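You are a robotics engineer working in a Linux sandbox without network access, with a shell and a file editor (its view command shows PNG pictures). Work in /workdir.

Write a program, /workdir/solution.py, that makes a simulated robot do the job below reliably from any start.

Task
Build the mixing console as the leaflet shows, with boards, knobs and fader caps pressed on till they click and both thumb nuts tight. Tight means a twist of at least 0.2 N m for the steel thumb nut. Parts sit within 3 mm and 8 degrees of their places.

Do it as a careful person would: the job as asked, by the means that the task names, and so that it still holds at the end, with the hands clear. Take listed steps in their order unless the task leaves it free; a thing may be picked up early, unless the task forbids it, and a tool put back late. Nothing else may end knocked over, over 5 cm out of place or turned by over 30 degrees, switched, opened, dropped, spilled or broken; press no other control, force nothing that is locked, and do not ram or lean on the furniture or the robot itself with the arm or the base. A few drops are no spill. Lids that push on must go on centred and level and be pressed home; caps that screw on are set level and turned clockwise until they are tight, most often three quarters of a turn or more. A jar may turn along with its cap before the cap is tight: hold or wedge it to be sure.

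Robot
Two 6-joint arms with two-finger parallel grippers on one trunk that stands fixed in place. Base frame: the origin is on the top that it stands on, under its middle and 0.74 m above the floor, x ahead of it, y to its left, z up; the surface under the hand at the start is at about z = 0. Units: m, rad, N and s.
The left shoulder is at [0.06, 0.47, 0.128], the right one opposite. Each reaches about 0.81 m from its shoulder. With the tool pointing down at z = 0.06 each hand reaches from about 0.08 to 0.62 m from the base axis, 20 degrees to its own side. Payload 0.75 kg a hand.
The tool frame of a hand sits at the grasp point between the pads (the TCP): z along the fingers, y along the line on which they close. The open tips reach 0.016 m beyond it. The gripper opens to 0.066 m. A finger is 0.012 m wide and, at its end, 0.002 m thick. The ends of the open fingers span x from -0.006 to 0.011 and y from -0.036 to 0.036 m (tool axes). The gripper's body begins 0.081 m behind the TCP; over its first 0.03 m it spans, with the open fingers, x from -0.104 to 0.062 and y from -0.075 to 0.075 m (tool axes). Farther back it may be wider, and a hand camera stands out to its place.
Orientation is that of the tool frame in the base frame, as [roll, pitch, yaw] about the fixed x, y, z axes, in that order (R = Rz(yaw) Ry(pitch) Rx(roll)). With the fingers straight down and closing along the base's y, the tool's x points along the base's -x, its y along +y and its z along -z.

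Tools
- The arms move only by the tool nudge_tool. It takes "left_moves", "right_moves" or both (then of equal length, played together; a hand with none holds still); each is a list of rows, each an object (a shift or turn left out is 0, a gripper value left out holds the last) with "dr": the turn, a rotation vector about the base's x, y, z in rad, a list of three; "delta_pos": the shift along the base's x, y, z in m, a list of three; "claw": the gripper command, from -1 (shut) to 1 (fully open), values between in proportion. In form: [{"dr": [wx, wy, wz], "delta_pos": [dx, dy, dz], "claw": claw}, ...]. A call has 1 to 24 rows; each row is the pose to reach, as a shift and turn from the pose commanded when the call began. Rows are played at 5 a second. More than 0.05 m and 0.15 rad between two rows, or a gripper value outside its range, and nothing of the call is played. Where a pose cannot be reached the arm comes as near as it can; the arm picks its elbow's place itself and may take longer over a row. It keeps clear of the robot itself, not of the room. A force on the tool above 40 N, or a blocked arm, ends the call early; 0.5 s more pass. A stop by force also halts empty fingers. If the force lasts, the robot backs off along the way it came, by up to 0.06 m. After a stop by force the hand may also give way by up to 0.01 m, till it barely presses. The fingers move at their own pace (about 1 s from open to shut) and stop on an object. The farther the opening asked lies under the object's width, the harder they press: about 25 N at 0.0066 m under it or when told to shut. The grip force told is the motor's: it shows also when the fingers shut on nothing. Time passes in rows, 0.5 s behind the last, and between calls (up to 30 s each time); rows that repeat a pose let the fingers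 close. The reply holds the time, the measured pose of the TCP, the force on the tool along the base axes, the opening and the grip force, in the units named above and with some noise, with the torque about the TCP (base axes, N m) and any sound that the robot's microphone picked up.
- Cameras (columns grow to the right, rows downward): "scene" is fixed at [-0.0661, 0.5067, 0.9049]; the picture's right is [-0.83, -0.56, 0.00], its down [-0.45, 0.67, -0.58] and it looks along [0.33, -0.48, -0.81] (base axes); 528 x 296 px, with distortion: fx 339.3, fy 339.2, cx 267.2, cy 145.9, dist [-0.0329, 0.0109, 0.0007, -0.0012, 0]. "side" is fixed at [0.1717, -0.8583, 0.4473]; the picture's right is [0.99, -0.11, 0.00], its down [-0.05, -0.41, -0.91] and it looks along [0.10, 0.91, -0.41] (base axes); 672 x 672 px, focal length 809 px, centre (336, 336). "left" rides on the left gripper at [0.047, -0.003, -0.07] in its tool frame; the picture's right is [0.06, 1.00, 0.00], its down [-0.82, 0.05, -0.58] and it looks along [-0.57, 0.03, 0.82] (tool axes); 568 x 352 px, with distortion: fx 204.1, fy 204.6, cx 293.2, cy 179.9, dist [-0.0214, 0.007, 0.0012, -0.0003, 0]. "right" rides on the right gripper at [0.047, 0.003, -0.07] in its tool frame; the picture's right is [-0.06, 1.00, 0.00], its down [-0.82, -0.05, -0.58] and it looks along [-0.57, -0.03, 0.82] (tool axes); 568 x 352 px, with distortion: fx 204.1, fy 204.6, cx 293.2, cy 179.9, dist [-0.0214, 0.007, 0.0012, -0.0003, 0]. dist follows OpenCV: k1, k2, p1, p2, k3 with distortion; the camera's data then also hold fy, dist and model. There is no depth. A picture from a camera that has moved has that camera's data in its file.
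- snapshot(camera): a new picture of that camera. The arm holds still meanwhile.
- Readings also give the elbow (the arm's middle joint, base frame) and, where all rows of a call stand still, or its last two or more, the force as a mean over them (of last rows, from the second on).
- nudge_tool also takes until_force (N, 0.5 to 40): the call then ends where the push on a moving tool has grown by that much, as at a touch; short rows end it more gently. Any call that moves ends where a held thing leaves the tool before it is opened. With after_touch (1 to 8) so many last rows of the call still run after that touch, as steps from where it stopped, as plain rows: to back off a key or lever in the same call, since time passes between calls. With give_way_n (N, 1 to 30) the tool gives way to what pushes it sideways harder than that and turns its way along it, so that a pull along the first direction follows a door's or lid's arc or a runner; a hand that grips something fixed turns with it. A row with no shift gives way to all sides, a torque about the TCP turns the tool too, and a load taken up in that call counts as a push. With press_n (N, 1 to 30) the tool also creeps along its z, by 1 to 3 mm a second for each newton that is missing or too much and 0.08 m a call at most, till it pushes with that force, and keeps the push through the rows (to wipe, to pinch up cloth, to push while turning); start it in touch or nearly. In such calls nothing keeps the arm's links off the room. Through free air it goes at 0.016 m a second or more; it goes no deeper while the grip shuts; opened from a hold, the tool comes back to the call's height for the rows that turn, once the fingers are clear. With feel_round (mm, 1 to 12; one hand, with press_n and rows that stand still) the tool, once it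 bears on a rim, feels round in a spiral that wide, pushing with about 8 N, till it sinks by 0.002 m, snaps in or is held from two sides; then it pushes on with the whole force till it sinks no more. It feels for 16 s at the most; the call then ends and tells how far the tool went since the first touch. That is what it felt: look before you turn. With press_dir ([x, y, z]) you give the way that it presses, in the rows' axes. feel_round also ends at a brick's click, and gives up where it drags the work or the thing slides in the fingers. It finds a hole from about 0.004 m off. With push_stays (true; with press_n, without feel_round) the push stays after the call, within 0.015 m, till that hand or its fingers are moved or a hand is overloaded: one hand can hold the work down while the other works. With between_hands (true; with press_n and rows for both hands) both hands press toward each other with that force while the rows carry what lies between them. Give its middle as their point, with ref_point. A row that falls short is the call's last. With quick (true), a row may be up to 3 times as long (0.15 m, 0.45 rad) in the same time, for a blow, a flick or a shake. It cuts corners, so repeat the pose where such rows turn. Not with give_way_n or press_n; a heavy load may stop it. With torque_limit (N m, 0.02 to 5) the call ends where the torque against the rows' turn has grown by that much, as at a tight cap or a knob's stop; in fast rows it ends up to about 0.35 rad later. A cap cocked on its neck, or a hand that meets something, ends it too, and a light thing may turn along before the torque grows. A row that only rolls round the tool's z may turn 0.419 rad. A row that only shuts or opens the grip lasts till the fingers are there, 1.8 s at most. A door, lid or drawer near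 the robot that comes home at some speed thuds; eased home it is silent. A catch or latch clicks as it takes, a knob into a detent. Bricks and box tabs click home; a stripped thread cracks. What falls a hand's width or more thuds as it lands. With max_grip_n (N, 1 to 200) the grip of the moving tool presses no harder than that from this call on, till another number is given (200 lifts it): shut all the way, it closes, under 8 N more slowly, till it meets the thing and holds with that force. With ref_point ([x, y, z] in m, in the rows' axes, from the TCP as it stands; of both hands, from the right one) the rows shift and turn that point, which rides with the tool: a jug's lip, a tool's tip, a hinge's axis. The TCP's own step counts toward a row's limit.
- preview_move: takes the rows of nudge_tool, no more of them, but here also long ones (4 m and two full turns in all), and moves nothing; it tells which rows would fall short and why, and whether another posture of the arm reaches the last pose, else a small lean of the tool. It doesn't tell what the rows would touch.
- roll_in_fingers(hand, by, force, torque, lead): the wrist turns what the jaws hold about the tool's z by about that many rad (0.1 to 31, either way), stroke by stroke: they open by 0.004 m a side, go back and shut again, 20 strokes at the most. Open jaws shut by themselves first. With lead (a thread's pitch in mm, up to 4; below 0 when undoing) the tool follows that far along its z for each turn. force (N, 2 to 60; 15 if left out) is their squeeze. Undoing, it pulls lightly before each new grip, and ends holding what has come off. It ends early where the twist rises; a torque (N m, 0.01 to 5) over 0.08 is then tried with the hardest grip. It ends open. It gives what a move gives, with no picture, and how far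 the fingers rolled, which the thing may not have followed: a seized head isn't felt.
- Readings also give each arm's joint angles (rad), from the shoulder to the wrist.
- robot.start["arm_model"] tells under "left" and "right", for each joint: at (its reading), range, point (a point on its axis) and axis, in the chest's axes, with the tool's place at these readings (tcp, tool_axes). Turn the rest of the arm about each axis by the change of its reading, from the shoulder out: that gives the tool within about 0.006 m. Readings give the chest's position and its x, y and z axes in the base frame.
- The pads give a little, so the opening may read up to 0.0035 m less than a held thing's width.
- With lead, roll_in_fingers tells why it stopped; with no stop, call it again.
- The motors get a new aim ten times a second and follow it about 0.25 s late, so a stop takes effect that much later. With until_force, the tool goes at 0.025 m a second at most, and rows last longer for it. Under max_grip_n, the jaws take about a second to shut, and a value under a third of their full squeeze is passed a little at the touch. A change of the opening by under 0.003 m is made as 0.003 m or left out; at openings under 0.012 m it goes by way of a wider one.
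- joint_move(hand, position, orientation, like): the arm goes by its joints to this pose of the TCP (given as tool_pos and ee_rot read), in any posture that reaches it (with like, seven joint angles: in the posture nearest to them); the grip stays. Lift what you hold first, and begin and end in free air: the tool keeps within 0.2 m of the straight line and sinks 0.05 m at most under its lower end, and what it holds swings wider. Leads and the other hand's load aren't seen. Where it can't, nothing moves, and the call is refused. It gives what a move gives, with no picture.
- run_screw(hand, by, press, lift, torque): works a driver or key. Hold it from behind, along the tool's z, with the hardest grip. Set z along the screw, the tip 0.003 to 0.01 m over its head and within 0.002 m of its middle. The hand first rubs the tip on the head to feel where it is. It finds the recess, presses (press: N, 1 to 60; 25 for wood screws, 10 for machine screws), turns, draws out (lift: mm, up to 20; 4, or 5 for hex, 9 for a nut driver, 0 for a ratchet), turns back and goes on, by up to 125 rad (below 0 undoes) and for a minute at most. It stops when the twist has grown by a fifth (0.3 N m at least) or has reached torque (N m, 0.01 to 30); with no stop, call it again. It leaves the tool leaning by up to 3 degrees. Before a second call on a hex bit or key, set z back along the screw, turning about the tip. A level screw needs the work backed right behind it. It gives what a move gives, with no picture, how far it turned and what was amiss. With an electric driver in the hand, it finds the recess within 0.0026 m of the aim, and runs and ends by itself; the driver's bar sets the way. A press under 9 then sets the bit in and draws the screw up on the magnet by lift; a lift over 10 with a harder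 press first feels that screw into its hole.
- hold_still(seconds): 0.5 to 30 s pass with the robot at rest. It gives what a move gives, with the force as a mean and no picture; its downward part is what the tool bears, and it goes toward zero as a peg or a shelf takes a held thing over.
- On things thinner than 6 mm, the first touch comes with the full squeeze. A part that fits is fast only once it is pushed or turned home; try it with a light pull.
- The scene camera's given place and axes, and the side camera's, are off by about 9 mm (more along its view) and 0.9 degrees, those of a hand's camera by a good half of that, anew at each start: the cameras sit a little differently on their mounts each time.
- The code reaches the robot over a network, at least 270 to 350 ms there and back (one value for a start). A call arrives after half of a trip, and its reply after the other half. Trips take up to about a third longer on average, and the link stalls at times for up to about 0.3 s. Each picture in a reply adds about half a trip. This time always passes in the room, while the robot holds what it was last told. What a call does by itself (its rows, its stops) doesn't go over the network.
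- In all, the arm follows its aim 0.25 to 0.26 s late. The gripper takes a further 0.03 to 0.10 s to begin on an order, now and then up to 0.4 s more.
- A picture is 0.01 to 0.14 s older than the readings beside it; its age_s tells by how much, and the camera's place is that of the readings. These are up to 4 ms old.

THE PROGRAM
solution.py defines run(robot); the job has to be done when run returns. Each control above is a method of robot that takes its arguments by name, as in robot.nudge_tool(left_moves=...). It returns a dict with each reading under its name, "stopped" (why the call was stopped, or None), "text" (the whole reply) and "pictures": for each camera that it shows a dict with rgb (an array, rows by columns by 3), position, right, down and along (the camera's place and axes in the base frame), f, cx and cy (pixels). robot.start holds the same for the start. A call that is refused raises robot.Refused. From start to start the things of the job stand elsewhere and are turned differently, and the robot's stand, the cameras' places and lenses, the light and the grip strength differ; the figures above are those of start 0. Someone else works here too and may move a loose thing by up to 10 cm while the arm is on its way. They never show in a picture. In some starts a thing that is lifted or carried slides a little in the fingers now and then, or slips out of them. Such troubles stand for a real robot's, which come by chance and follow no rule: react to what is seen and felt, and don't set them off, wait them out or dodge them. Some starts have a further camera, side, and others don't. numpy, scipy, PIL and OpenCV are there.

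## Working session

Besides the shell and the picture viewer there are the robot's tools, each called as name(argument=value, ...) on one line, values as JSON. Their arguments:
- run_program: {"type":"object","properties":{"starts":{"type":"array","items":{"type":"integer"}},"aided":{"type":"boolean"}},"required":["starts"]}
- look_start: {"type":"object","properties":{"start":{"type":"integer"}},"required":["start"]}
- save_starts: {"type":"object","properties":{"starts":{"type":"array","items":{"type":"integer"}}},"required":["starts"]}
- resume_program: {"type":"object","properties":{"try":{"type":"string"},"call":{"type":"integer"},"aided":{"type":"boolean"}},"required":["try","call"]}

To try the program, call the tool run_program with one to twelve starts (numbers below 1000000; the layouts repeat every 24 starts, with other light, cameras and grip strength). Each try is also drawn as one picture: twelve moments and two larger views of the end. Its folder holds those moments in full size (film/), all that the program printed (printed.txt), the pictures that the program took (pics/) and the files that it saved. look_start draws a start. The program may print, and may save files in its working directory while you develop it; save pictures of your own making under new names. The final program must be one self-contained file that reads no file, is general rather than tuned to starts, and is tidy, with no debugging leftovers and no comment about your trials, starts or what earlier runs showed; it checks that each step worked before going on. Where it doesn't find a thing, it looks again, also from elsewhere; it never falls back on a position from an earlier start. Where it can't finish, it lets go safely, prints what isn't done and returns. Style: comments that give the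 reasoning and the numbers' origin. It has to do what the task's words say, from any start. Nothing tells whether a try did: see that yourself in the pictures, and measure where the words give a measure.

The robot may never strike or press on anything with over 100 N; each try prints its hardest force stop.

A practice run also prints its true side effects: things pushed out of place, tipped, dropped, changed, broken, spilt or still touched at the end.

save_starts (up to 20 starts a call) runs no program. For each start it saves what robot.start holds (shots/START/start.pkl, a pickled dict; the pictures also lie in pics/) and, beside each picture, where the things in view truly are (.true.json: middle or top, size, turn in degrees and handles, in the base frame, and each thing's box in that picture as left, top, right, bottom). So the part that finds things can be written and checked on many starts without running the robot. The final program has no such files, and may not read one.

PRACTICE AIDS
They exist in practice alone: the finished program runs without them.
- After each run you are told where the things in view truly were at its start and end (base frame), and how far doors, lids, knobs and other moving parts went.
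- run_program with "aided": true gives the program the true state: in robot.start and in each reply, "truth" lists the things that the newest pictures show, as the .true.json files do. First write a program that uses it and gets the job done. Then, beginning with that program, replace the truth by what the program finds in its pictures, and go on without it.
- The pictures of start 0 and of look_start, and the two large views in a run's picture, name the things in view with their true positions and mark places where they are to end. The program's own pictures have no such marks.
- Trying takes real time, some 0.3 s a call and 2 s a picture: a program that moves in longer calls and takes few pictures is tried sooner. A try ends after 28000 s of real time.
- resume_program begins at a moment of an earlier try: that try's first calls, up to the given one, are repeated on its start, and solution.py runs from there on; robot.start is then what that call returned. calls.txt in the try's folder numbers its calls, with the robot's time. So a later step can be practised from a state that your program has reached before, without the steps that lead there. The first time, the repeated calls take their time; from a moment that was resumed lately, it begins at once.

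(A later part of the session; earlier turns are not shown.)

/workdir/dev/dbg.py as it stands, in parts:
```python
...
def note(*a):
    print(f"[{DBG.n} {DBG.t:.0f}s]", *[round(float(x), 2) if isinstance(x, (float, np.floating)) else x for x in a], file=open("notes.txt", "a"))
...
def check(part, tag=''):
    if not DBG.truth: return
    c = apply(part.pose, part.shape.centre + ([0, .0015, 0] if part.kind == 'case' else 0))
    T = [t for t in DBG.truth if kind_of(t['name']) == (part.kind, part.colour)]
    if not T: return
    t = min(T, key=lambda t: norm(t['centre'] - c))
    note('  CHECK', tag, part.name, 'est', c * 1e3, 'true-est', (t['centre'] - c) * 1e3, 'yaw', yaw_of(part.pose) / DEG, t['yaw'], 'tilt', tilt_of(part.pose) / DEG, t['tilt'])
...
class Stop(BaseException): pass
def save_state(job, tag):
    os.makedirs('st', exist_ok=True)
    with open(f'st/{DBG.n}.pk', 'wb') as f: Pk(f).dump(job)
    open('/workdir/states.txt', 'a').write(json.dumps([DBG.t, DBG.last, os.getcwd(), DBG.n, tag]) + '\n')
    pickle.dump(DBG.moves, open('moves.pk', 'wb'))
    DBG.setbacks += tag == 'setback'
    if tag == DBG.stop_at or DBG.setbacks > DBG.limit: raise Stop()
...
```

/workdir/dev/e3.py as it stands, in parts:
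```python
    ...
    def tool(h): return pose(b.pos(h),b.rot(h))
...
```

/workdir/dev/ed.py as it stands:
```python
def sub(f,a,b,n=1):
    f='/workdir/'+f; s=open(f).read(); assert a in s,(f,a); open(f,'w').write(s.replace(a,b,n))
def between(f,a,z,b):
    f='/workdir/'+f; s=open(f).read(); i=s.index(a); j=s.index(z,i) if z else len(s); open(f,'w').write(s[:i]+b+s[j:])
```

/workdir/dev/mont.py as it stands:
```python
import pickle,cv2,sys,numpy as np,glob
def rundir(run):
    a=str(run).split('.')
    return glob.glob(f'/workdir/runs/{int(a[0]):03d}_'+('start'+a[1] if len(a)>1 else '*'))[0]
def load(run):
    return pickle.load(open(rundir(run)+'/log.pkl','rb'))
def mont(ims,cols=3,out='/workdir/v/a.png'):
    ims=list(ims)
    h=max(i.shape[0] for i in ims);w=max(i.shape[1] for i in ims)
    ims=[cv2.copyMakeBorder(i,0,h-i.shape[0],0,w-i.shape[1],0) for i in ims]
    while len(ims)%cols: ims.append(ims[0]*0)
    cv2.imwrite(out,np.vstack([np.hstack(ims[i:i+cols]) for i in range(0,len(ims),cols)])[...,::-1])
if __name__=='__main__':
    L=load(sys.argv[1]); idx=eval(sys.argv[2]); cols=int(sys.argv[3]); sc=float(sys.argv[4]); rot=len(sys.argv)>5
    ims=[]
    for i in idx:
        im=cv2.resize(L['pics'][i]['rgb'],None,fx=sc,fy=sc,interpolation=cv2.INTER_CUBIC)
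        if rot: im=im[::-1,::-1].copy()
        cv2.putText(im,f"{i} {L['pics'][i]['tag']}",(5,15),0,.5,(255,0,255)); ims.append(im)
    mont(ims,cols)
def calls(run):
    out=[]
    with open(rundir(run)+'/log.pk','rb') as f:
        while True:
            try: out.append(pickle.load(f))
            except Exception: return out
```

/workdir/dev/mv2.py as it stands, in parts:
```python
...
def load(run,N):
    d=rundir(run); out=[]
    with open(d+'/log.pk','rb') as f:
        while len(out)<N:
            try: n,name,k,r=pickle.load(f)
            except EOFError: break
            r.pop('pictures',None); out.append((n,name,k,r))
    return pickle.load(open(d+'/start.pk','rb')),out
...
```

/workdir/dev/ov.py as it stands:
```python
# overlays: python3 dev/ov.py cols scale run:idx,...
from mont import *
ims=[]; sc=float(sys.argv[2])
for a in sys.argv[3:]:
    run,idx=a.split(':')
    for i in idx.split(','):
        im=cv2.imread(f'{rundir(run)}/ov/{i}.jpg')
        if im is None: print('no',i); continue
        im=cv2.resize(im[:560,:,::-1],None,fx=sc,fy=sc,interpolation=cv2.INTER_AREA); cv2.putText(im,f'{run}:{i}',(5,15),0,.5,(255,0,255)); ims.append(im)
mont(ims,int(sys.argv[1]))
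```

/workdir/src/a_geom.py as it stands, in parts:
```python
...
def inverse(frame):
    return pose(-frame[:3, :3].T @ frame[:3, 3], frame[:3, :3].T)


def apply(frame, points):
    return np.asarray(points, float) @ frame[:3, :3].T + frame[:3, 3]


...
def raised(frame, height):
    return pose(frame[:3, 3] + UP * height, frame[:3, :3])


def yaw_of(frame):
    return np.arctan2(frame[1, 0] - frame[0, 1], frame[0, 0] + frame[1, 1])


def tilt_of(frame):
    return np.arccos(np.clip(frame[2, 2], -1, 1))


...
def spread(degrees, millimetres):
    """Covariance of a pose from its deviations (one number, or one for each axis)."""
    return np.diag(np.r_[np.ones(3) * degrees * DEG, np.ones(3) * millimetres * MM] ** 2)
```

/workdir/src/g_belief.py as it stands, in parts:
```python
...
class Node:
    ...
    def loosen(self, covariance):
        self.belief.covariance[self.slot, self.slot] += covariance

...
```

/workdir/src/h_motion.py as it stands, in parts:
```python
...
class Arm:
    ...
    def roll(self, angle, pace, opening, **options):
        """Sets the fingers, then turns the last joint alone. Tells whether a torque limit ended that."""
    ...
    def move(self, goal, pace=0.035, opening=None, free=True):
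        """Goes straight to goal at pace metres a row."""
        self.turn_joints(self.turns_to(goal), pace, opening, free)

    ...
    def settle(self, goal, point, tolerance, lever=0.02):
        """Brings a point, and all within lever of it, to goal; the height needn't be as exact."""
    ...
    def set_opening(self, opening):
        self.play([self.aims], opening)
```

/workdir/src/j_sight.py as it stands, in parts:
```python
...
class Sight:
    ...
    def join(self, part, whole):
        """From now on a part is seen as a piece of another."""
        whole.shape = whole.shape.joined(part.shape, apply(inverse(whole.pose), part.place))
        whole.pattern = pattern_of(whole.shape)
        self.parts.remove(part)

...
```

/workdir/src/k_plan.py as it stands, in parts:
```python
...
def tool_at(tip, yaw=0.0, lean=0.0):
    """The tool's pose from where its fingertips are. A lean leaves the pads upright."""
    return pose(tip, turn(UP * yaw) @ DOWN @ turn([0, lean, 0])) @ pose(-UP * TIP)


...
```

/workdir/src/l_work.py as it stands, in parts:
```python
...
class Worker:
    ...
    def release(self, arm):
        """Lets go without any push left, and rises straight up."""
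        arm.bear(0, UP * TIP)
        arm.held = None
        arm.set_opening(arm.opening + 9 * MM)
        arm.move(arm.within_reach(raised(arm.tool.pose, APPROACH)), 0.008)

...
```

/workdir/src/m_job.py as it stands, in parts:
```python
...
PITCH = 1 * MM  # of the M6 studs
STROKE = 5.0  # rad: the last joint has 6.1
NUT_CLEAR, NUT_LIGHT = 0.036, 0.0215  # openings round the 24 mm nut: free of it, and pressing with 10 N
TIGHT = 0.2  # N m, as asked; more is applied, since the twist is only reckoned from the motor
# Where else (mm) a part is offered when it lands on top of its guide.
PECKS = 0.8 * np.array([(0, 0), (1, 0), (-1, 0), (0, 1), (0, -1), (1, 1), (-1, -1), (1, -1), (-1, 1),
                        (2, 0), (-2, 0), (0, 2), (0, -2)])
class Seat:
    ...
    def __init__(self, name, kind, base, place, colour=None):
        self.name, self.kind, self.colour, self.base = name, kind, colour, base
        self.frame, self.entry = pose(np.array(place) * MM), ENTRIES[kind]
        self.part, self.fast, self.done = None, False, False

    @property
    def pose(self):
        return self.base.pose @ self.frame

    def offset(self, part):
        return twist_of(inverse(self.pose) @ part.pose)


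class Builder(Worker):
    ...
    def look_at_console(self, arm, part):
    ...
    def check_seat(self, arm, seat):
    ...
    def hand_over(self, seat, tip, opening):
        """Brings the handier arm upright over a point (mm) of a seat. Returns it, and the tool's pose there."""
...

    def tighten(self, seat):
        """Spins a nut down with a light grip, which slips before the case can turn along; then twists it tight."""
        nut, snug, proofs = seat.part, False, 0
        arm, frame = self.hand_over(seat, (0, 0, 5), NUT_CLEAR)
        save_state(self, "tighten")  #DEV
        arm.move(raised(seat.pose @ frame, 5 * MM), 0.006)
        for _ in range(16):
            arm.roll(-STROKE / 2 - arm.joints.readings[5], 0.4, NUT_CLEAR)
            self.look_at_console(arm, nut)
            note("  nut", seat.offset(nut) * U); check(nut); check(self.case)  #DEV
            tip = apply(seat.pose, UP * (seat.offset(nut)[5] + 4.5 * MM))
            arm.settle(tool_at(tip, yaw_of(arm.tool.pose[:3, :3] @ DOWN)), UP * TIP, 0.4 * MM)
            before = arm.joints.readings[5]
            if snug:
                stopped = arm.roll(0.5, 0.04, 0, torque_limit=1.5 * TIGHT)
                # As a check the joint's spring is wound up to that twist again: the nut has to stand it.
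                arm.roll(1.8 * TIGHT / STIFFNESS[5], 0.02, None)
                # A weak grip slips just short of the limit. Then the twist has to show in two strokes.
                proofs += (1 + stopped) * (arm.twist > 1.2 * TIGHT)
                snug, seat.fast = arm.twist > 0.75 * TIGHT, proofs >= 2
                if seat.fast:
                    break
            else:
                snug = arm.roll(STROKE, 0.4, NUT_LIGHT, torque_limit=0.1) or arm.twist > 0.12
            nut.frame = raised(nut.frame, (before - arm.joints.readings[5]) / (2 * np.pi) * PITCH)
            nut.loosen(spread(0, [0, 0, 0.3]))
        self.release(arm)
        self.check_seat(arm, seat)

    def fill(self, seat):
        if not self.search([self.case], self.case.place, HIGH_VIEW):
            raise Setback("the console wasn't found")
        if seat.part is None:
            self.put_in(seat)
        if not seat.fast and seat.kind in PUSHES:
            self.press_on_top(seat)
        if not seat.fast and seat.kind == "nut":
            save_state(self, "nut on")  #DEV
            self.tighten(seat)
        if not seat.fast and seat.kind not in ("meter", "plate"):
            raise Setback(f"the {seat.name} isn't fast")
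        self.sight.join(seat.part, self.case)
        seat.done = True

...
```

resume_program(try="025_start75", call=369, aided=true)

```text
start 75: the program ran to its end; ended at 770 s after 35 calls; force stops 0; side effects: mx nut0 is still touched; picture: runs/027_start75/film.png
truly, at the start (base frame, m): console case middle [0.242, -0.011, 0.024], turned -91.0 degrees; needle meter middle [0.398, -0.374, 0.011], turned -94.0 degrees; faceplate middle [0.277, 0.298, 0.014], turned -92.0 degrees; red channel board middle [0.226, -0.25, 0.016], turned -96.0 degrees; yellow channel board middle [0.264, -0.181, 0.016], turned -86.0 degrees; green channel board middle [0.229, -0.317, 0.016], turned -85.0 degrees; blue channel board middle [0.224, -0.414, 0.016], turned -113.0 degrees; steel thumb nut middle [0.403, -0.224, 0.007], turned -79.0 degrees; steel thumb nut middle [0.425, -0.295, 0.007], turned -79.0 degrees; red fader cap middle [0.4, -0.144, 0.007], turned -59.0 degrees; console knob middle [0.358, 0.077, 0.009], turned -119.0 degrees; yellow fader cap middle [0.316, -0.235, 0.007], turned -52.0 degrees; console knob middle [0.417, 0.324, 0.009], turned -75.0 degrees; green fader cap middle [0.413, -0.183, 0.007], turned -90.0 degrees; console knob middle [0.411, 0.161, 0.009], turned -114.0 degrees; blue fader cap middle [0.318, -0.324, 0.007], turned -76.0 degrees
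truly, at the end (base frame, m): console case middle [0.246, 0.0, 0.024], turned -92.0 degrees; needle meter middle [0.304, -0.001, 0.017], turned -92.0 degrees; faceplate middle [0.246, -0.001, 0.042], turned -92.0 degrees; red channel board middle [0.23, 0.061, 0.028], turned -92.0 degrees; yellow channel board middle [0.229, 0.021, 0.028], turned -92.0 degrees; green channel board middle [0.228, -0.019, 0.028], turned -92.0 degrees; blue channel board middle [0.226, -0.059, 0.028], turned -92.0 degrees; steel thumb nut middle [0.185, -0.098, 0.037], turned -98.0 degrees; steel thumb nut middle [0.425, -0.295, 0.007], turned -79.0 degrees; red fader cap middle [0.4, -0.144, 0.007], turned -59.0 degrees; console knob middle [0.358, 0.077, 0.009], turned -119.0 degrees; yellow fader cap middle [0.316, -0.235, 0.007], turned -52.0 degrees; console knob middle [0.417, 0.324, 0.009], turned -75.0 degrees; green fader cap middle [0.413, -0.183, 0.007], turned -90.0 degrees; console knob middle [0.411, 0.161, 0.009], turned -114.0 degrees; blue fader cap middle [0.318, -0.324, 0.007], turned -76.0 degrees
  51.1] None
0.036 None (0, 0, 0) q -1.094 tw 0.217 F [-0.9, -11.1, 9.0] op 0.0209 24.1 p [ 186.9 -116.    51.1] None
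0.3 None (0, 0, 0) q -0.792 tw 0.156 F [-2.6, -14.2, 2.0] op 0.0171 23.5 p [ 185.  -117.8   51.4] None
0.036 None (0, 0, 0) q -0.752 tw 0.087 F [-4.4, -13.8, 12.8] op 0.0159 23.8 p [ 184.7 -117.5   51.6] None
    [('case', [240.0, -7.0, 24.0], -92.0), (' nut', [178.0, -105.0, 37.0], -86.0)]
0 0.1 (0, 0, 0) q -0.742 tw 0.012 F [-1.9, -3.8, -0.6] op 0.0365 0.1 p [ 185.5 -114.7   52. ] None
0 None (0, 0, -0.003) q -0.742 tw -0.037 F [-0.1, -3.4, 0.9] op 0.0365 0.1 p [ 186.1 -112.2   52. ] None
0 -1 (0, 0, 0) q -0.744 tw 0.032 F [-2.8, -4.7, 0.4] op 0.0217 24.1 p [ 182.8 -112.9   51.5] None
0.3 None (0, 0, 0) q -0.466 tw 0.235 F [-6.6, -13.9, 15.7] op 0.0191 24.1 p [ 181.1 -114.8   51.5] None
0.036 None (0, 0, 0) q -0.433 tw 0.304 F [-5.2, -10.9, 3.1] op 0.0188 23.9 p [ 180.8 -115.    51.5] None
0.3 None (0, 0, 0) q -0.124 tw 0.107 F [-6.5, -11.1, 3.1] op 0.0154 23.7 p [ 178.6 -114.9   51.7] None
0.036 None (0, 0, 0) q -0.094 tw 0.127 F [-8.4, -12.6, 13.7] op 0.0148 24.2 p [ 179.  -114.3   51.9] None
0.3 None (0, 0, 0) q 0.208 tw 0.084 F [-10.8, -13.5, 6.5] op 0.0055 24.2 p [ 176.4 -114.2   52.5] None
0.036 None (0, 0, 0) q 0.25 tw 0.014 F [-0.5, 0.3, 0.1] op 0.0 18.6 p [ 176.1 -113.2   52.7] stopped in row 3 (right hand): the held 
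    [('case', [246.0, 0.0, 24.0], -92.0), (' nut', [185.0, -98.0, 37.0], -98.0)]
0.8 None (0, 0, 0) q 1.009 tw 0.068 F [-1.6, 2.2, 6.1] op 0.0 19.1 p [ 172.7 -111.7   52.8] None
0.8 None (0, 0, 0) q 1.801 tw -0.005 F [-1.5, 6.0, 5.5] op 0.0 18.7 p [ 170.7 -109.8   52.2] None
    [('case', [246.0, 0.0, 24.0], -92.0), (' nut', [185.0, -98.0, 37.0], -98.0)]
time_s: 769.5
left_tool_pos: [0.295, 0.4068, 0.247]
left_ee_rot: [3.129, 0.058, 3.1]
left_force: [0.4, 0.5, 0.1]
left_mean force: [-0.01, -0.02, -0.05]
left_ft_torque: [-0.02, 0.01, -0.02]
left_opening: 0.0661
left_finger_force: 0.1
left_joint angles: [0.284, -0.414, 0.0, 1.92, -0.026, 1.585, 0.241]
left_elbow: [-0.0039, 0.489, 0.4272]
right_tool_pos: [0.1732, -0.1121, 0.0515]
right_ee_rot: [-3.068, -0.07, 2.497]
right_force: [-0.6, 2.5, 1.7]
right_mean force: [-1.41, 2.89, 2.61]
right_ft_torque: [-0.18, 0.04, 0.01]
right_opening: 0.0
right_finger_force: 18.7
right_joint angles: [1.218, 0.237, 0.0, 1.878, 0.101, 1.079, 1.808]
right_elbow: [0.1041, -0.3491, 0.4059]
chest position: [-0.0002, -0.0, 0.128]
chest axes: [[1.0, 0.0, 0.0], [0.0, 1.0, 0.0], [0.0, 0.0, 1.0]]
```

```bash
cd /workdir && head -24 runs/027_start75/printed.txt | cut -c1-170; cd dev; python3 - <<'E'
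import cv2,numpy as np,glob
ims=[]
for n in (322,342,365,373,382,389,403,430):
    f=[g for k in range(n,n+12) for g in glob.glob(f'/workdir/runs/025_start75/pics/{k}_right.png')][0]
    im=cv2.imread(f)[110:330,170:430]; im=cv2.resize(im,None,fx=1.5,fy=1.5,interpolation=cv2.INTER_CUBIC); cv2.putText(im,f.split('/')[-1][:3],(5,20),0,.7,(0,255,255),2); ims.append(im)
cv2.imwrite('/workdir/v/a.png',np.vstack([np.hstack(ims[:4]),np.hstack(ims[4:])]))
E
```

```text
start q -2.529 tw 0.017 F [0.1, -1.1, -0.9] op 0.0357 0.1 p [ 184.9 -111.4   51.1] None
    [('case', [242.0, -11.0, 24.0], -91.0), (' nut', [183.0, -110.0, 37.0], -69.0)]
['right_tool_pos', 'right_ee_rot', 'right_force', 'right_ft_torque', 'right_opening', 'right_finger_force', 'right_joint angles', 'right_elbow', "right joints allow a tur
0.1 None (0, 0, 0) q -2.435 tw 0.028 F [0.3, -0.3, -0.2] op 0.0357 0.0 p [ 184.9 -111.2   51.3] None
0.1 None (0, 0, 0) q -2.335 tw 0.034 F [-0.7, 1.2, -0.3] op 0.0357 0.1 p [ 184.9 -111.2   51.3] None
0.1 None (0, 0, 0) q -2.232 tw 0.021 F [0.0, 0.0, -1.4] op 0.0357 0.2 p [ 185.4 -111.5   51.3] None
0 -1 (0, 0, 0) q -2.227 tw 0.04 F [0.6, -0.8, 0.4] op 0.0249 23.7 p [ 185.1 -110.9   51.5] None
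0.02 None (0, 0, 0) q -2.225 tw 0.18 F [0.2, -0.5, 0.4] op 0.0249 23.7 p [ 185.1 -110.9   51.5] None
0.02 None (0, 0, 0) q -2.196 tw 0.026 F [1.2, 0.5, 0.4] op 0.0246 23.8 p [ 185.4 -111.    51.5] None
0.02 None (0, 0, 0) q -2.176 tw 0.063 F [1.4, 2.6, 0.2] op 0.0246 23.9 p [ 185.7 -111.    51.3] None
0.02 None (0, 0, 0) q -2.157 tw 0.115 F [3.0, 1.8, 0.5] op 0.0244 23.4 p [ 185.9 -111.    51.3] None
0.02 None (0, 0, 0) q -2.138 tw 0.125 F [2.3, 1.7, 1.7] op 0.0244 24.0 p [ 185.9 -111.    51.3] None
0.02 None (0, 0, 0) q -2.117 tw 0.138 F [1.3, 2.2, 0.0] op 0.0244 24.4 p [ 186.  -111.1   51.3] None
    [('case', [242.0, -11.0, 24.0], -91.0), (' nut', [183.0, -110.0, 37.0], -69.0)]
0.3 None (0, 0, 0) q -1.82 tw 0.308 F [1.1, -0.2, -1.6] op 0.0244 23.7 p [ 186.4 -111.5   51.2] None
0.036 None (0, 0, 0) q -1.775 tw 0.199 F [0.6, -1.0, -1.9] op 0.0244 23.9 p [ 186.6 -111.7   51.2] None
0.3 None (0, 0, 0) q -1.47 tw 0.22 F [0.3, -6.5, 0.0] op 0.0229 23.9 p [ 188.3 -113.5   51.2] None
0.036 None (0, 0, 0) q -1.45 tw 0.399 F [2.2, -4.2, 4.8] op 0.0229 24.1 p [ 188.4 -113.6   51.1] None
0.3 None (0, 0, 0) q -1.134 tw 0.251 F [-0.4, -9.6, 10.2] op 0.0212 24.4 p [ 187.3 -116.    51.1] None
0.036 None (0, 0, 0) q -1.094 tw 0.217 F [-0.9, -11.1, 9.0] op 0.0209 24.1 p [ 186.9 -116.    51.1] None
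0.3 None (0, 0, 0) q -0.792 tw 0.156 F [-2.6, -14.2, 2.0] op 0.0171 23.5 p [ 185.  -117.8   51.4] None
0.036 None (0, 0, 0) q -0.752 tw 0.087 F [-4.4, -13.8, 12.8] op 0.0159 23.8 p [ 184.7 -117.5   51.6] None
    [('case', [240.0, -7.0, 24.0], -92.0), (' nut', [178.0, -105.0, 37.0], -86.0)]
0 0.1 (0, 0, 0) q -0.742 tw 0.012 F [-1.9, -3.8, -0.6] op 0.0365 0.1 p [ 185.5 -114.7   52. ] None
```

View /workdir/v/a.png

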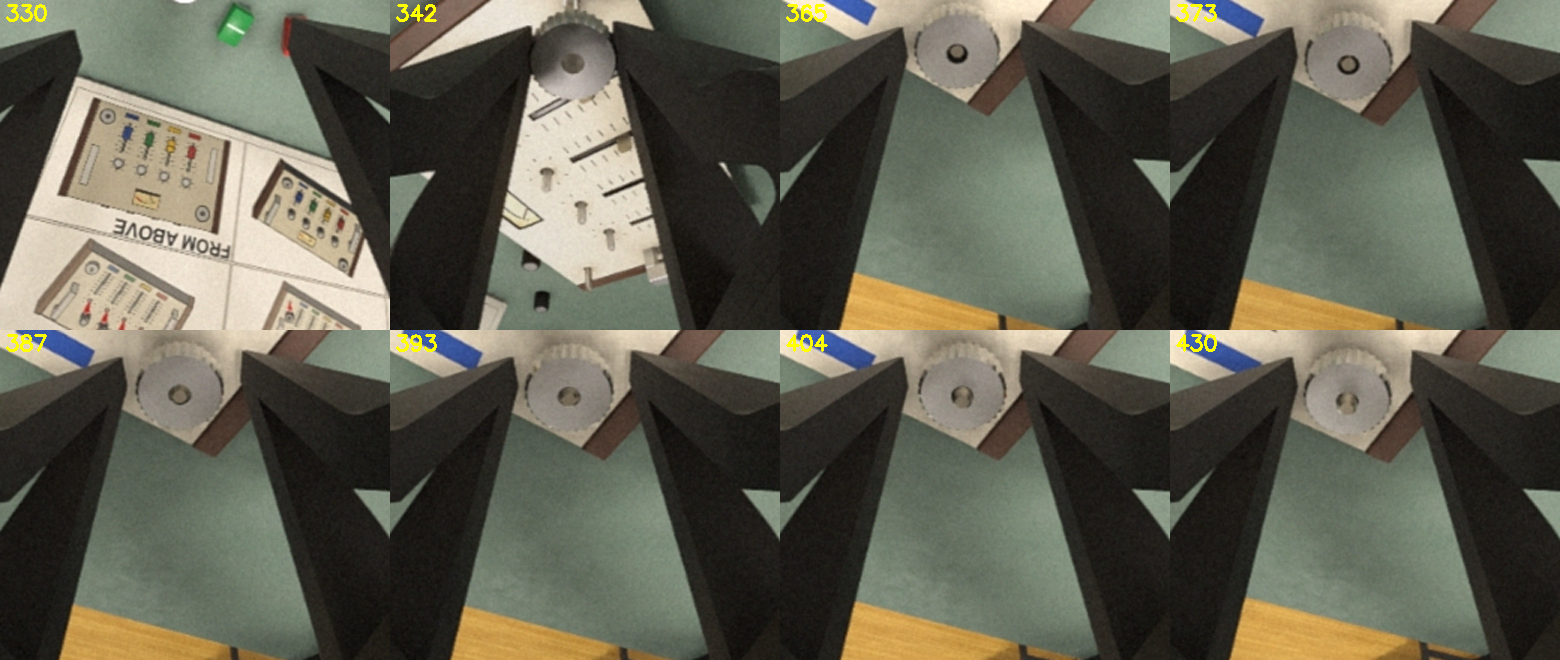

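```bash
cd /workdir && cat > dev/x2.py <<'E'
seat=[s for s in job.seats if s.kind=='nut'][0]; nut=seat.part
arm,frame=job.hand_over(seat,(0,0,5),NUT_CLEAR)
arm.move(raised(seat.pose@frame,0),.006)
for dx,z in VARS:
    arm.roll(-STROKE/2-arm.joints.readings[5],.4,NUT_CLEAR)
    job.look_at_console(arm,nut)
    tr=[(t['name'][-4:],t['centre'][:2],t['yaw']) for t in DBG.truth if 'case' in t['name'] or 'nut' in t['name'] and t['centre'][2]>.02]
    tip=apply(seat.pose,UP*(seat.offset(nut)[5]+z*MM))+arm.tool.pose[:3,0]*dx*MM
    arm.settle(tool_at(tip,yaw_of(arm.tool.pose[:3,:3]@DOWN)),UP*TIP,.4*MM)
    p0=apply(inverse(arm.tool.pose),nut.place)*1e3
    arm.set_opening(0); out=[]
    for i in range(8):
        arm.roll(.06,.031,None); out.append((arm.twist*100,arm.opening*1e3,*(apply(inverse(arm.tool.pose),nut.place)*1e3)[:2],arm.tool.pose[:3,0]@arm.force))
    out=np.array(out).T
    note('X',dx,z,p0,'lean',180-tilt_of(arm.tool.pose)/DEG,tr); note('X   tw',out[0].round(),'op',out[1][[0,3,5,7]],'x',out[2][[0,3,5,7]],'Fx',out[4][[0,3,5,7]])
job.release(arm)
raise Stop()
E
./mk '{"state":"/workdir/runs/026_start75/st/334.pk","limit":1,"fix":"VARS=[(0,4.5),(2,4.5),(-2,4.5),(0,2),(2,2),(-2,2),(0,8),(0,4.5)];exec(open(\"/workdir/dev/x2.py\").read())"}'
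```

```text
(no output)
```

resume_program(try="026_start75", call=334, aided=true)

```text
start 75: the program ran to its end; ended at 835 s after 125 calls; force stops 0; side effects: none; picture: runs/028_start75/film.png
truly, at the start (base frame, m): console case middle [0.242, -0.011, 0.024], turned -91.0 degrees; needle meter middle [0.398, -0.374, 0.011], turned -94.0 degrees; faceplate middle [0.277, 0.298, 0.014], turned -92.0 degrees; red channel board middle [0.226, -0.25, 0.016], turned -96.0 degrees; yellow channel board middle [0.264, -0.181, 0.016], turned -86.0 degrees; green channel board middle [0.229, -0.317, 0.016], turned -85.0 degrees; blue channel board middle [0.224, -0.414, 0.016], turned -113.0 degrees; steel thumb nut middle [0.403, -0.224, 0.007], turned -79.0 degrees; steel thumb nut middle [0.425, -0.295, 0.007], turned -79.0 degrees; red fader cap middle [0.4, -0.144, 0.007], turned -59.0 degrees; console knob middle [0.358, 0.077, 0.009], turned -119.0 degrees; yellow fader cap middle [0.316, -0.235, 0.007], turned -52.0 degrees; console knob middle [0.417, 0.324, 0.009], turned -75.0 degrees; green fader cap middle [0.413, -0.183, 0.007], turned -90.0 degrees; console knob middle [0.411, 0.161, 0.009], turned -114.0 degrees; blue fader cap middle [0.318, -0.324, 0.007], turned -76.0 degrees
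truly, at the end (base frame, m): console case middle [0.239, -0.013, 0.024], turned -91.0 degrees; needle meter middle [0.297, -0.013, 0.017], turned -91.0 degrees; faceplate middle [0.239, -0.013, 0.042], turned -91.0 degrees; red channel board middle [0.223, 0.048, 0.028], turned -92.0 degrees; yellow channel board middle [0.222, 0.008, 0.028], turned -91.0 degrees; green channel board middle [0.221, -0.032, 0.028], turned -91.0 degrees; blue channel board middle [0.22, -0.072, 0.028], turned -91.0 degrees; steel thumb nut middle [0.179, -0.111, 0.037], turned -120.0 degrees; steel thumb nut middle [0.425, -0.295, 0.007], turned -79.0 degrees; red fader cap middle [0.4, -0.144, 0.007], turned -59.0 degrees; console knob middle [0.358, 0.077, 0.009], turned -119.0 degrees; yellow fader cap middle [0.316, -0.235, 0.007], turned -52.0 degrees; console knob middle [0.417, 0.324, 0.009], turned -75.0 degrees; green fader cap middle [0.413, -0.183, 0.007], turned -90.0 degrees; console knob middle [0.411, 0.161, 0.009], turned -114.0 degrees; blue fader cap middle [0.318, -0.324, 0.007], turned -76.0 degrees
```

```bash
cd /workdir && W=170 ./nt 28.75 0 900 '] X|CRASH|Error'
```

```text
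351 X 0 4.5 [0.7 0.1 20.4] lean 0.47 [('case', [0.242, -0.011], -91.0), (' nut', [0.182, -0.11], -88.0)]
351 X tw [24. 20. 18. 16. 8. 18. 20. 30.] op [24.9 24.9 24.4 24.4] x [0.9 0.6 0.6 0.2] Fx [-0.8 -0.8 0.1 -0.4]
366 X 2 4.5 [-1.8 0.3 21.] lean 0.78 [('case', [0.242, -0.011], -91.0), (' nut', [0.182, -0.11], -90.0)]
366 X tw [27. 8. 28. 16. 20. 30. 29. 47.] op [24.6 24.1 23.8 23.2] x [-1.5 -3.6 -4.7 -5.3] Fx [0.8 4.1 3. 5.2]
382 X -2 4.5 [1.8 0.7 21.7] lean 0.27 [('case', [0.241, -0.011], -91.0), (' nut', [0.182, -0.11], -93.0)]
382 X tw [24. 22. 17. 19. 11. 15. 24. 17.] op [24.9 24.9 24.4 24.4] x [1.9 2.2 2.4 2.5] Fx [1.3 0.1 0.2 1.3]
396 X 0 2 [0.5 0.1 18.3] lean 0.43 [('case', [0.241, -0.011], -91.0), (' nut', [0.182, -0.11], -95.0)]
396 X tw [24. 25. 25. 16. 20. 1. 15. 8.] op [24.4 24.9 24.4 24.1] x [0.3 -0.2 -0.7 -1.2] Fx [-0.9 0.9 4.3 -0.5]
410 X 2 2 [-1.4 0.2 19.1] lean 0.48 [('case', [0.24, -0.011], -91.0), (' nut', [0.18, -0.11], -105.0)]
410 X tw [12. 11. 11. 14. 13. 19. 14. 22.] op [24.4 24.4 24.4 24.1] x [-1.5 -1.1 -1.4 -1.4] Fx [-1.9 1.6 0.9 3.6]
426 X -2 2 [2. 0.1 19.3] lean 0.52 [('case', [0.24, -0.012], -91.0), (' nut', [0.179, -0.11], -111.0)]
426 X tw [5. -4. 12. 21. 27. 28. 28. 22.] op [24.9 24.4 24.4 24.6] x [3.1 3. 2.3 2.1] Fx [2.3 3.2 2.1 0.9]
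442 X 0 8 [-0.3 0.6 24.7] lean 0.73 [('case', [0.239, -0.012], -91.0), (' nut', [0.179, -0.111], -118.0)]
442 X tw [15. 5. 8. -1. 6. 9. 20. 18.] op [24.9 24.4 24.4 24.4] x [0. -0.3 -0.1 0.1] Fx [-0.7 1.5 -0.8 1.1]
456 X 0 4.5 [0.2 -0.1 20.2] lean 0.15 [('case', [0.239, -0.012], -91.0), (' nut', [0.179, -0.111], -120.0)]
456 X tw [12. 7. 0. -5. 4. 8. 14. 21.] op [24.9 24.6 24.4 24.4] x [1. 0.7 0.4 0.2] Fx [0.9 0.9 1.2 -1.]
```

```bash
cd /workdir && grep ROLL runs/028_start75/notes.txt | awk '{ if ($4<0.05||$4>0.07) printf "\n[%s lag %s tw %s] ", $4,$7,$9; else printf "%.0f/%.0f ", $7,$9*100}'; echo; for d in runs/024_start*; do echo -n "${d##*start} "; python3 - $d <<'E'
import pickle,sys,re
f=open(sys.argv[1]+'/log.pk','rb'); g={}
try:
    while 1:
        n,name,k,r=pickle.load(f)
        if k.get('torque_limit',0)>.2: h='left' if 'left_moves' in k else 'right'; g[n]=(h[0],r[h+'_finger_force'],bool(r['stopped']))
except EOFError: pass
L={int(l[1:].split()[0]):l.split() for l in open(sys.argv[1]+'/notes.txt') if 'ROLL' in l}
print(' | '.join(f"{v[0]}{v[1]:.0f}N {'STOP' if v[2] else 'slip'} dq {float(L[n][4])+2.48:.2f} {float(L[n][6]):.0f}/{L[n][8]} {float(L[n+1][6]):.0f}/{L[n+1][8]}" for n,v in g.items()))
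E
done
```

```text
[-2.76 lag -10.91 tw -0.03] 23/24 18/20 23/18 18/16 14/8 22/18 20/20 25/30 
[-0.46 lag -2.19 tw 0.03] 25/27 10/8 23/28 18/16 25/20 24/30 26/29 37/47 
[-0.47 lag -4.06 tw 0.0] 20/24 18/22 20/17 14/19 10/11 12/15 20/24 20/17 
[-0.5 lag -12.57 tw -0.03] 14/24 18/25 11/25 13/16 14/20 2/1 17/15 7/8 
[-0.51 lag -8.42 tw -0.02] 15/12 10/11 10/11 11/14 15/13 17/19 10/14 22/22 
[-0.47 lag -8.06 tw -0.02] 10/5 2/-4 14/12 21/21 20/27 18/28 24/28 15/22 
[-0.5 lag -13.96 tw -0.01] 13/15 4/5 6/8 -4/-1 5/6 9/9 14/20 18/18 
[-0.49 lag -11.15 tw -0.02] 10/12 6/7 4/0 5/-5 3/4 7/8 12/14 15/21 
49 r29N STOP dq 0.15 0/-0.14 31/0.16 | r29N STOP dq 0.18 0/-0.01 29/0.3 | l29N STOP dq 0.41 0/-0.18 37/0.24
54 r29N slip dq 0.42 34/0.28 40/0.34 | r29N slip dq 0.48 33/0.32 30/0.35 | l29N slip dq 0.43 27/0.29 28/0.28 | l29N slip dq 0.49 26/0.3 24/0.21 | l29N STOP dq 0.43 0/-0.03 22/0.33
61 r33N slip dq 0.41 30/0.31 31/0.3 | r33N STOP dq 0.45 0/-0.11 36/0.26 | l33N STOP dq 0.18 0/-0.14 36/0.3
62 r31N slip dq 0.44 27/0.29 26/0.29 | r30N STOP dq 0.07 0/-0.16 36/0.34 | l30N STOP dq 0.36 0/-0.03 35/0.28
64 r27N STOP dq 0.41 0/-0.05 31/0.31 | l27N STOP dq 0.37 0/-0.08 34/0.3
65 r32N slip dq 0.43 37/0.37 33/0.36 | r33N STOP dq 0.44 0/0.01 36/0.29 | l33N slip dq 0.43 34/0.34 25/0.18 | l33N STOP dq 0.28 0/-0.08 35/0.27
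66 r25N slip dq 0.45 30/0.3 28/0.28 | r25N slip dq 0.49 24/0.28 32/0.29 | l25N STOP dq 0.18 0/-0.06 31/0.33
69 r31N STOP dq 0.06 0/-0.06 33/0.3 | l31N STOP dq 0.07 0/-0.09 40/0.28
```

```bash
cd /workdir/dev && python3 - <<'E'
from ed import *
between('src/m_job.py','    def tighten(self, seat):','    def fill(self, seat):','''    def hard_stroke(self, arm):
        """Turns a nut on with the hardest grip, in small steps. Returns the twist that it stood after each.

        Where the pads slip over the knurls, the twist swells and fades every 30 degrees.
        """
        arm.set_opening(0)
        twists, width = [], arm.opening
        # A shrinking opening means that the nut is rolling off the pads' edge.
        while len(twists) < 11 and max(twists, default=0) < 2 * TIGHT and arm.opening > width - 1.3 * MM:
            arm.roll(3 * DEG, 0.1, None)
            twists.append(arm.twist)
        note("  HARD", np.array(twists) * 100)  #DEV
        return twists

    def tighten(self, seat):
        """Spins a nut down with a light grip, which slips before the case can turn along; then twists it tight."""
        nut, snug = seat.part, False
        arm, frame = self.hand_over(seat, (0, 0, 5), NUT_CLEAR)
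        save_state(self, "tighten")  #DEV
        arm.move(raised(seat.pose @ frame, 5 * MM), 0.006)
        for _ in range(13):
            arm.roll(-STROKE / 2 - arm.joints.readings[5], 0.4, NUT_CLEAR)
            self.look_at_console(arm, nut)
            note("  nut", seat.offset(nut) * U); check(nut); check(self.case)  #DEV
            tip = apply(seat.pose, UP * (seat.offset(nut)[5] + (2.5 if snug else 4.5) * MM))
            arm.settle(tool_at(tip, yaw_of(arm.tool.pose[:3, :3] @ DOWN)), UP * TIP, 0.4 * MM)
            if snug:
                twists = self.hard_stroke(arm)
                # Single readings scatter by 0.02 N m, so the twist has to show in two strokes.
                seat.proofs += min(2, sum(twist > TIGHT + ROLL_FRICTION for twist in twists))
                snug, seat.fast = max(twists) > 0.6 * TIGHT, seat.proofs >= 4
                if seat.fast:
                    break
            else:
                before = arm.joints.readings[5]
                snug = arm.roll(STROKE, 0.4, NUT_LIGHT, torque_limit=TIGHT / 2) or arm.twist > 0.6 * TIGHT
                nut.frame = raised(nut.frame, (before - arm.joints.readings[5]) / (2 * np.pi) * PITCH)
                nut.loosen(spread(0, [0, 0, 0.3]))
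        self.release(arm)
        self.check_seat(arm, seat)

''')
sub('src/m_job.py','sum(twist > TIGHT + ROLL_FRICTION for twist in twists)','np.greater(twists, TIGHT + ROLL_FRICTION).sum()')
sub('src/m_job.py','TIGHT = 0.2  # N m, as asked; more is applied, since the twist is only reckoned from the motor\n','TIGHT = 0.2  # N m, as asked\nROLL_FRICTION = 0.045  # N m: the most that the last joint reads when it turns freely\n')
sub('src/m_job.py','        self.part, self.fast, self.done = None, False, False\n','        self.part, self.fast, self.done = None, False, False\n        self.proofs = 0  # readings in which its nut has stood the twist\n')
E
cd .. && grep -h 'start75' states.txt | tail -5; grep -h '024_start\(66\|61\)' states.txt | grep 'nut on'
```

```text
[361.7, null, "/workdir/runs/026_start75", 191, "setback"]
[428.7, null, "/workdir/runs/026_start75", 229, "front thumb nut"]
[482.2, null, "/workdir/runs/026_start75", 258, "nut on"]
[489.3, null, "/workdir/runs/026_start75", 262, "tighten"]
[645.8, null, "/workdir/runs/026_start75", 334, "rear thumb nut"]
[481.0, null, "/workdir/runs/024_start61", 247, "nut on"]
[534.1, null, "/workdir/runs/024_start66", 288, "nut on"]
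[702.0, null, "/workdir/runs/024_start61", 349, "nut on"]
[741.0, null, "/workdir/runs/024_start66", 381, "nut on"]
```

```bash
cd /workdir && ./mk '{"state":"/workdir/runs/026_start75/st/258.pk","limit":1,"stop_at":"red board'"'"'s knob","fix":"for s in job.seats: s.proofs=0"}'
```

```text
(no output)
```

resume_program(try="026_start75", call=258, aided=true)

```text
start 75: the program ran to its end; ended at 878 s after 207 calls; force stops 0; side effects: none; picture: runs/029_start75/film.png
truly, at the start (base frame, m): console case middle [0.242, -0.011, 0.024], turned -91.0 degrees; needle meter middle [0.398, -0.374, 0.011], turned -94.0 degrees; faceplate middle [0.277, 0.298, 0.014], turned -92.0 degrees; red channel board middle [0.226, -0.25, 0.016], turned -96.0 degrees; yellow channel board middle [0.264, -0.181, 0.016], turned -86.0 degrees; green channel board middle [0.229, -0.317, 0.016], turned -85.0 degrees; blue channel board middle [0.224, -0.414, 0.016], turned -113.0 degrees; steel thumb nut middle [0.403, -0.224, 0.007], turned -79.0 degrees; steel thumb nut middle [0.425, -0.295, 0.007], turned -79.0 degrees; red fader cap middle [0.4, -0.144, 0.007], turned -59.0 degrees; console knob middle [0.358, 0.077, 0.009], turned -119.0 degrees; yellow fader cap middle [0.316, -0.235, 0.007], turned -52.0 degrees; console knob middle [0.417, 0.324, 0.009], turned -75.0 degrees; green fader cap middle [0.413, -0.183, 0.007], turned -90.0 degrees; console knob middle [0.411, 0.161, 0.009], turned -114.0 degrees; blue fader cap middle [0.318, -0.324, 0.007], turned -76.0 degrees
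truly, at the end (base frame, m): console case middle [0.241, -0.01, 0.024], turned -90.0 degrees; needle meter middle [0.298, -0.01, 0.017], turned -90.0 degrees; faceplate middle [0.24, -0.01, 0.042], turned -90.0 degrees; red channel board middle [0.223, 0.05, 0.028], turned -90.0 degrees; yellow channel board middle [0.223, 0.01, 0.028], turned -90.0 degrees; green channel board middle [0.223, -0.03, 0.028], turned -90.0 degrees; blue channel board middle [0.223, -0.07, 0.028], turned -90.0 degrees; steel thumb nut middle [0.182, -0.11, 0.037], turned -115.0 degrees; steel thumb nut middle [0.299, 0.09, 0.037], turned -65.0 degrees; red fader cap middle [0.4, -0.144, 0.007], turned -59.0 degrees; console knob middle [0.358, 0.077, 0.009], turned -119.0 degrees; yellow fader cap middle [0.316, -0.235, 0.007], turned -52.0 degrees; console knob middle [0.417, 0.324, 0.009], turned -75.0 degrees; green fader cap middle [0.413, -0.183, 0.007], turned -90.0 degrees; console knob middle [0.411, 0.161, 0.009], turned -114.0 degrees; blue fader cap middle [0.318, -0.324, 0.007], turned -76.0 degrees
```

```bash
cd /workdir && W=170 ./nt 29.75 0 900 'HARD|CHECK +nut|SAID|CRASH|Error|SEATED' | sed -E 's/est.*true-est//' | cut -c1-110; W=220 ./nt 24.66 0 900 'SETBACK' ; W=220 ./nt 24.61 0 900 'SETBACK'
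```

```text
265 CHECK nut  [0.8 -0.5 -0.] yaw 29.83 -31.0 tilt 0.09 0
269 CHECK nut  [0.7 -0.5 -0.2] yaw 29.83 43.0 tilt 0.11 0
272 CHECK nut  [0.7 -0.5 0.5] yaw 29.83 119.0 tilt 0.18 0
278 CHECK nut  [0.7 -0.4 0.2] yaw 29.83 -168.0 tilt 0.19 0
283 CHECK nut  [0.6 -0.4 -0.1] yaw 29.83 -87.0 tilt 0.21 0
291 CHECK nut  [0.5 -0.4 -0.4] yaw 29.83 -13.0 tilt 0.2 0
295 CHECK nut  [0.5 -0.4 -0.9] yaw 29.83 64.0 tilt 0.19 0
302 CHECK nut  [0.4 -0.4 -0.1] yaw 29.83 138.0 tilt 0.17 0
305 SAID stopped in row 14 (right hand): the torque grew by the amount asked; the commanded pose is now the me
307 CHECK nut  [1.4 -0.5 -0.6] yaw 29.84 -110.0 tilt 0.16 0
324 HARD [19.1 17.2 0.2 14.9 21.3 27.4 34.3 33.2 31.1 26.3 16.9]
326 CHECK nut  [1.3 -0.4 -0.5] yaw 29.84 -113.0 tilt 0.15 0
342 HARD [16.4 16.1 6.6 16.2 20.3 32. 31.3 29. 30.1 21.3 5.6]
348 SEATED front thumb nut True True [-0.1 0.1 0. 0.4 0. -5.5]
378 SEATED rear thumb nut True False [0. 0. -0. -0.1 -0. -0.]
386 CHECK nut  [3.5 -1.1 0.1] yaw 29.85 -43.0 tilt 0.1 0
392 CHECK nut  [2.5 -1.1 -0.2] yaw 29.85 29.0 tilt 0.13 0
395 CHECK nut  [2.6 -1.2 -0.6] yaw 29.87 112.0 tilt 0.16 0
398 CHECK nut  [2.6 -1.3 0.1] yaw 29.87 -174.0 tilt 0.19 0
406 CHECK nut  [2.7 -1.4 -0.2] yaw 29.88 -98.0 tilt 0.24 0
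411 CHECK nut  [2.7 -1.4 -0.6] yaw 29.89 -24.0 tilt 0.29 0
416 CHECK nut  [1.8 -1.5 -0.9] yaw 29.9 53.0 tilt 0.34 0
424 CHECK nut  [1.9 -1.6 -1.1] yaw 29.91 127.0 tilt 0.37 0
426 SAID stopped in row 10 (left hand): the torque grew by the amount asked; the commanded pose is now the mea
428 CHECK nut  [2. -1.6 -0.8] yaw 29.92 -51.0 tilt 0.41 0
444 HARD [23.2 25.8 30.5 38.3 35.2 38.1 36.5 33.2 28.9 26.5 36.7]
446 CHECK nut  [2.1 -1.6 -0.8] yaw 29.94 -62.0 tilt 0.46 0
459 HARD [16.8 11.2 10.3 26.7 24.9 34.4 31.6 33.9 30.1 21.8 38.8]
465 SEATED rear thumb nut True True [-0.3 0.3 0. -0.1 -0.3 -5.]
130 SETBACK the green board isn't under the hand
261 SETBACK the right arm stopped: stopped in row 7 (right hand): the held thing left the tool; the commanded pose is now the measured one
413 SETBACK the knob is no longer there
442 SETBACK the knob is no longer there
```

```bash
cd /workdir && W=170 ./nt 24.66 250 285 'CHECK|SETBACK|SEARCH|SAID|PLAN|cands|inhand'; echo; W=200 ./nt 24.61 0 460 'knob' | grep -E 'CHECK|GONE|PLAN|SETB|SEARCH.*\[.knob' | cut -c1-150
```

```text
257 CHECK shut nut est [427.8 -198.5 7.] true-est [4.2 -3.5 -0.] yaw -4.21 -84.0 tilt 0.0 0
259 inhand nut [-0. 0.6 0.2 -0.3 0. -0.5] [0.6 -0.1 -1.1] 24.4
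259 CHECK held nut est [427.5 -199. 36.1] true-est [3.5 -3. -0.1] yaw -4.07 -84.0 tilt 0.84 0
261 SAID stopped in row 7 (right hand): the held thing left the tool; the commanded pose is now the measured one | stopped in row 7 (right hand): the held thing left the 
261 SETBACK the right arm stopped: stopped in row 7 (right hand): the held thing left the tool; the commanded pose is now the measured one
262 PLAN nut 0.25 right open 38.2 grip 0.16 margin 0.45 0.5 None
265 cands nut 0.68/0.20/53 [62.6 -14.9]; nut 0.57/0.00/90 [33.2 -28.7]; nut 0.53/0.00/62 [29. -27.];
271 CHECK shut nut est [482.6 -216.5 7.] true-est [4.4 -2.5 -0.] yaw -12.73 -94.0 tilt 0.0 0
273 inhand nut [0.3 -1. -0.4 0.7 -0. 1.] [-0.2 -0.6 -0.1] 24.6
273 CHECK held nut est [482.4 -217.1 35.2] true-est [3.6 -2.9 -0.2] yaw -12.73 -94.0 tilt 0.82 0
276 inhand nut [0.2 -0.4 -0.3 0.6 0. 1.] [0.2 0.1 -0.1] 24.6
276 CHECK held nut est [255.9 -112.7 77.9] true-est [4.1 -2.3 0.1] yaw 2.87 -79.0 tilt 0.63 1
278 inhand nut [0.1 -0.1 -0.2 0.6 0. 1.] [0.3 0.1 -0.3] 24.6
278 CHECK held nut est [255.8 -112.9 65.7] true-est [4.2 -2.1 0.3] yaw 3.16 -78.0 tilt 0.28 0
281 inhand nut [0.1 0.1 -0.1 0.5 0. 1.] [0. 0.1 -0.] 24.6
281 CHECK held nut est [256.2 -112.6 48.9] true-est [4.8 -2.4 0.1] yaw 2.93 -79.0 tilt 1.95 2

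31 CHECK found knob est [489.2 284.1 8.5] true-est [-0.2 0.9 0.5] yaw 1.74 -107.0 tilt 0.0 0
33 CHECK found knob est [403.9 313.4 8.5] true-est [-27.9 -65.4 0.5] yaw -5.34 -101.0 tilt 0.0 0
33 CHECK found knob est [409.6 69.5 8.5] true-est [1.4 2.5 0.5] yaw -1.5 -103.0 tilt 0.0 0
37 CHECK found knob est [375.9 248.9 8.5] true-est [0.1 -0.9 0.5] yaw 16.08 -101.0 tilt 0.0 0
410 PLAN knob 0.03 left open 32.0 grip 0.0 margin 0.48 0.51 None
413 GONE knob
413 SETBACK the knob is no longer there
413 PLAN knob 0.01 left open 32.0 grip 0.0 margin 0.45 0.51 None
421 CHECK shut knob est [375.7 248.5 8.5] true-est [0.3 -0.5 0.5] yaw 16.08 -101.0 tilt 0.0 0
423 CHECK held knob est [374.7 248.8 37.8] true-est [0.3 0.2 0.2] yaw 16.05 -101.0 tilt 0.81 0
426 CHECK held knob est [298.8 40. 77.6] true-est [1.2 -1. 0.4] yaw 2.35 -115.0 tilt 0.31 1
428 CHECK held knob est [301. 38.7 63.5] true-est [1. -0.7 0.5] yaw 2.28 -115.0 tilt 0.16 1
432 CHECK held knob est [300.2 38.2 45.4] true-est [0.8 -1.2 0.6] yaw 2.35 -115.0 tilt 1.34 2
440 CHECK seated knob est [299.6 38.3 40.6] true-est [1.4 -1.3 0.4] yaw 2.19 -115.0 tilt 0.07 0
440 PLAN knob 0.02 left open 32.0 grip 0.0 margin 0.45 0.52 None
442 GONE knob
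442 SETBACK the knob is no longer there
442 PLAN knob 0.18 left open 32.0 grip 0.16 margin 0.45 0.53 None
451 CHECK shut knob est [489.3 284.5 8.5] true-est [-0.3 -0.5 0.5] yaw 1.75 -107.0 tilt 0.0 0
453 CHECK held knob est [490.1 284. 38.6] true-est [-0.1 0. 0.4] yaw 1.91 -106.0 tilt 0.92 0
458 CHECK held knob est [301.8 0.6 77.3] true-est [1.2 -0.6 0.7] yaw -27.69 -136.0 tilt 0.58 1
460 CHECK held knob est [301.7 -0.3 62.9] true-est [1.3 -0.7 0.1] yaw -27.72 -136.0 tilt 0.44 1
```

```bash
cd /workdir && grep -l -E "left the (tool|fingers)" runs/*/notes.txt | while read f; do echo "== $f"; grep -n -E "SETBACK.*left the (tool|fingers)" $f | cut -c1-120; done; ls runs | cut -c1-3 | uniq -c | tr '\n' ' '; echo; grep -E "SLID" runs/02[14]*/notes.txt | awk '{print $1,$4}' | sed -E 's/runs.0(..)_start([0-9]+).notes.txt:\[/\1.\2:/' | tr '\n' ';' | cut -c1-3000
```

```text
== runs/014_start2/notes.txt
416:[366 677s] SETBACK the right arm stopped: stopped in row 6 (right hand): the held thing left the tool; the commanded
== runs/017_start23/notes.txt
410:[330 661s] SETBACK the right arm stopped: stopped in row 7 (right hand): the held thing left the tool; the commanded
== runs/021_start49/notes.txt
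255:[207 390s] SETBACK the left arm stopped: stopped in row 11 (left hand): the held thing left the tool; the commanded 
== runs/021_start62/notes.txt
321:[269 510s] SETBACK the left arm stopped: stopped in row 7 (left hand): the held thing left the tool; the commanded p
== runs/021_start63/notes.txt
248:[207 403s] SETBACK the left arm stopped: stopped in row 6 (left hand): the held thing left the tool; the commanded p
== runs/024_start66/notes.txt
313:[261 487s] SETBACK the right arm stopped: stopped in row 7 (right hand): the held thing left the tool; the commanded
      3 013       2 014       4 015       1 016       4 017      12 018       1 019       1 020      12 021       1 022       1 023       8 024       4 025       1 026       1 027       1 028       1 029 
21.49:433 case;21.55:104 red;21.57:113 red;21.57:220 blue;21.59:148 green;21.59:217 plate;21.59:386 nut;21.62:100 red;21.62:218 plate;21.62:230 plate;21.62:260 plate;21.62:262 plate;21.63:82 red;21.63:114 yellow;21.63:213 plate;21.63:227 plate;21.63:236 plate;21.63:245 plate;21.63:508 knob;21.63:524 knob;21.63:576 knob;21.70:25 green;24.54:227 plate;24.61:199 plate;24.61:618 green;24.62:257 plate;24.62:268 plate;24.66:111 yellow;24.66:353 green;24.66:531 knob;
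```

```bash
cd /workdir/dev && W=200 ../nt 24.61 411 414 'look|cands'; W=200 ../nt 24.61 441 443 'look|cands';  W=200 ../nt 24.61 443 560 'found|SEARCH'; python3 ov.py 2 0.6 24.61:413,442
```

```text
413 look case 0.83/513 0.9; leaflet 1.00/117 0.4; knob 0.51/51 0.7;
442 look leaflet 1.00/26 0.4; knob 0.96/22 0.9; knob 0.54/56 0.4;
442 cands knob 0.77/0.56/57 [40.3 31.6]; knob 0.51/0.39/21 [47.6 23.6]; knob 0.77/0.56/57 [40.3 31.6]; knob 0.51/0.39/21 [47.6 23.6];
475 SEARCH [41. 7.1 0.] 0.27 True ['knob']
477 CHECK found knob est [404.5 315.6 8.5] true-est [6.5 -243.6 0.5] yaw 7.88 -103.0 tilt 0.0 0
477 CHECK found knob est [410.3 72.2 8.5] true-est [0.7 -0.2 0.5] yaw -0.13 -103.0 tilt 0.0 0
```

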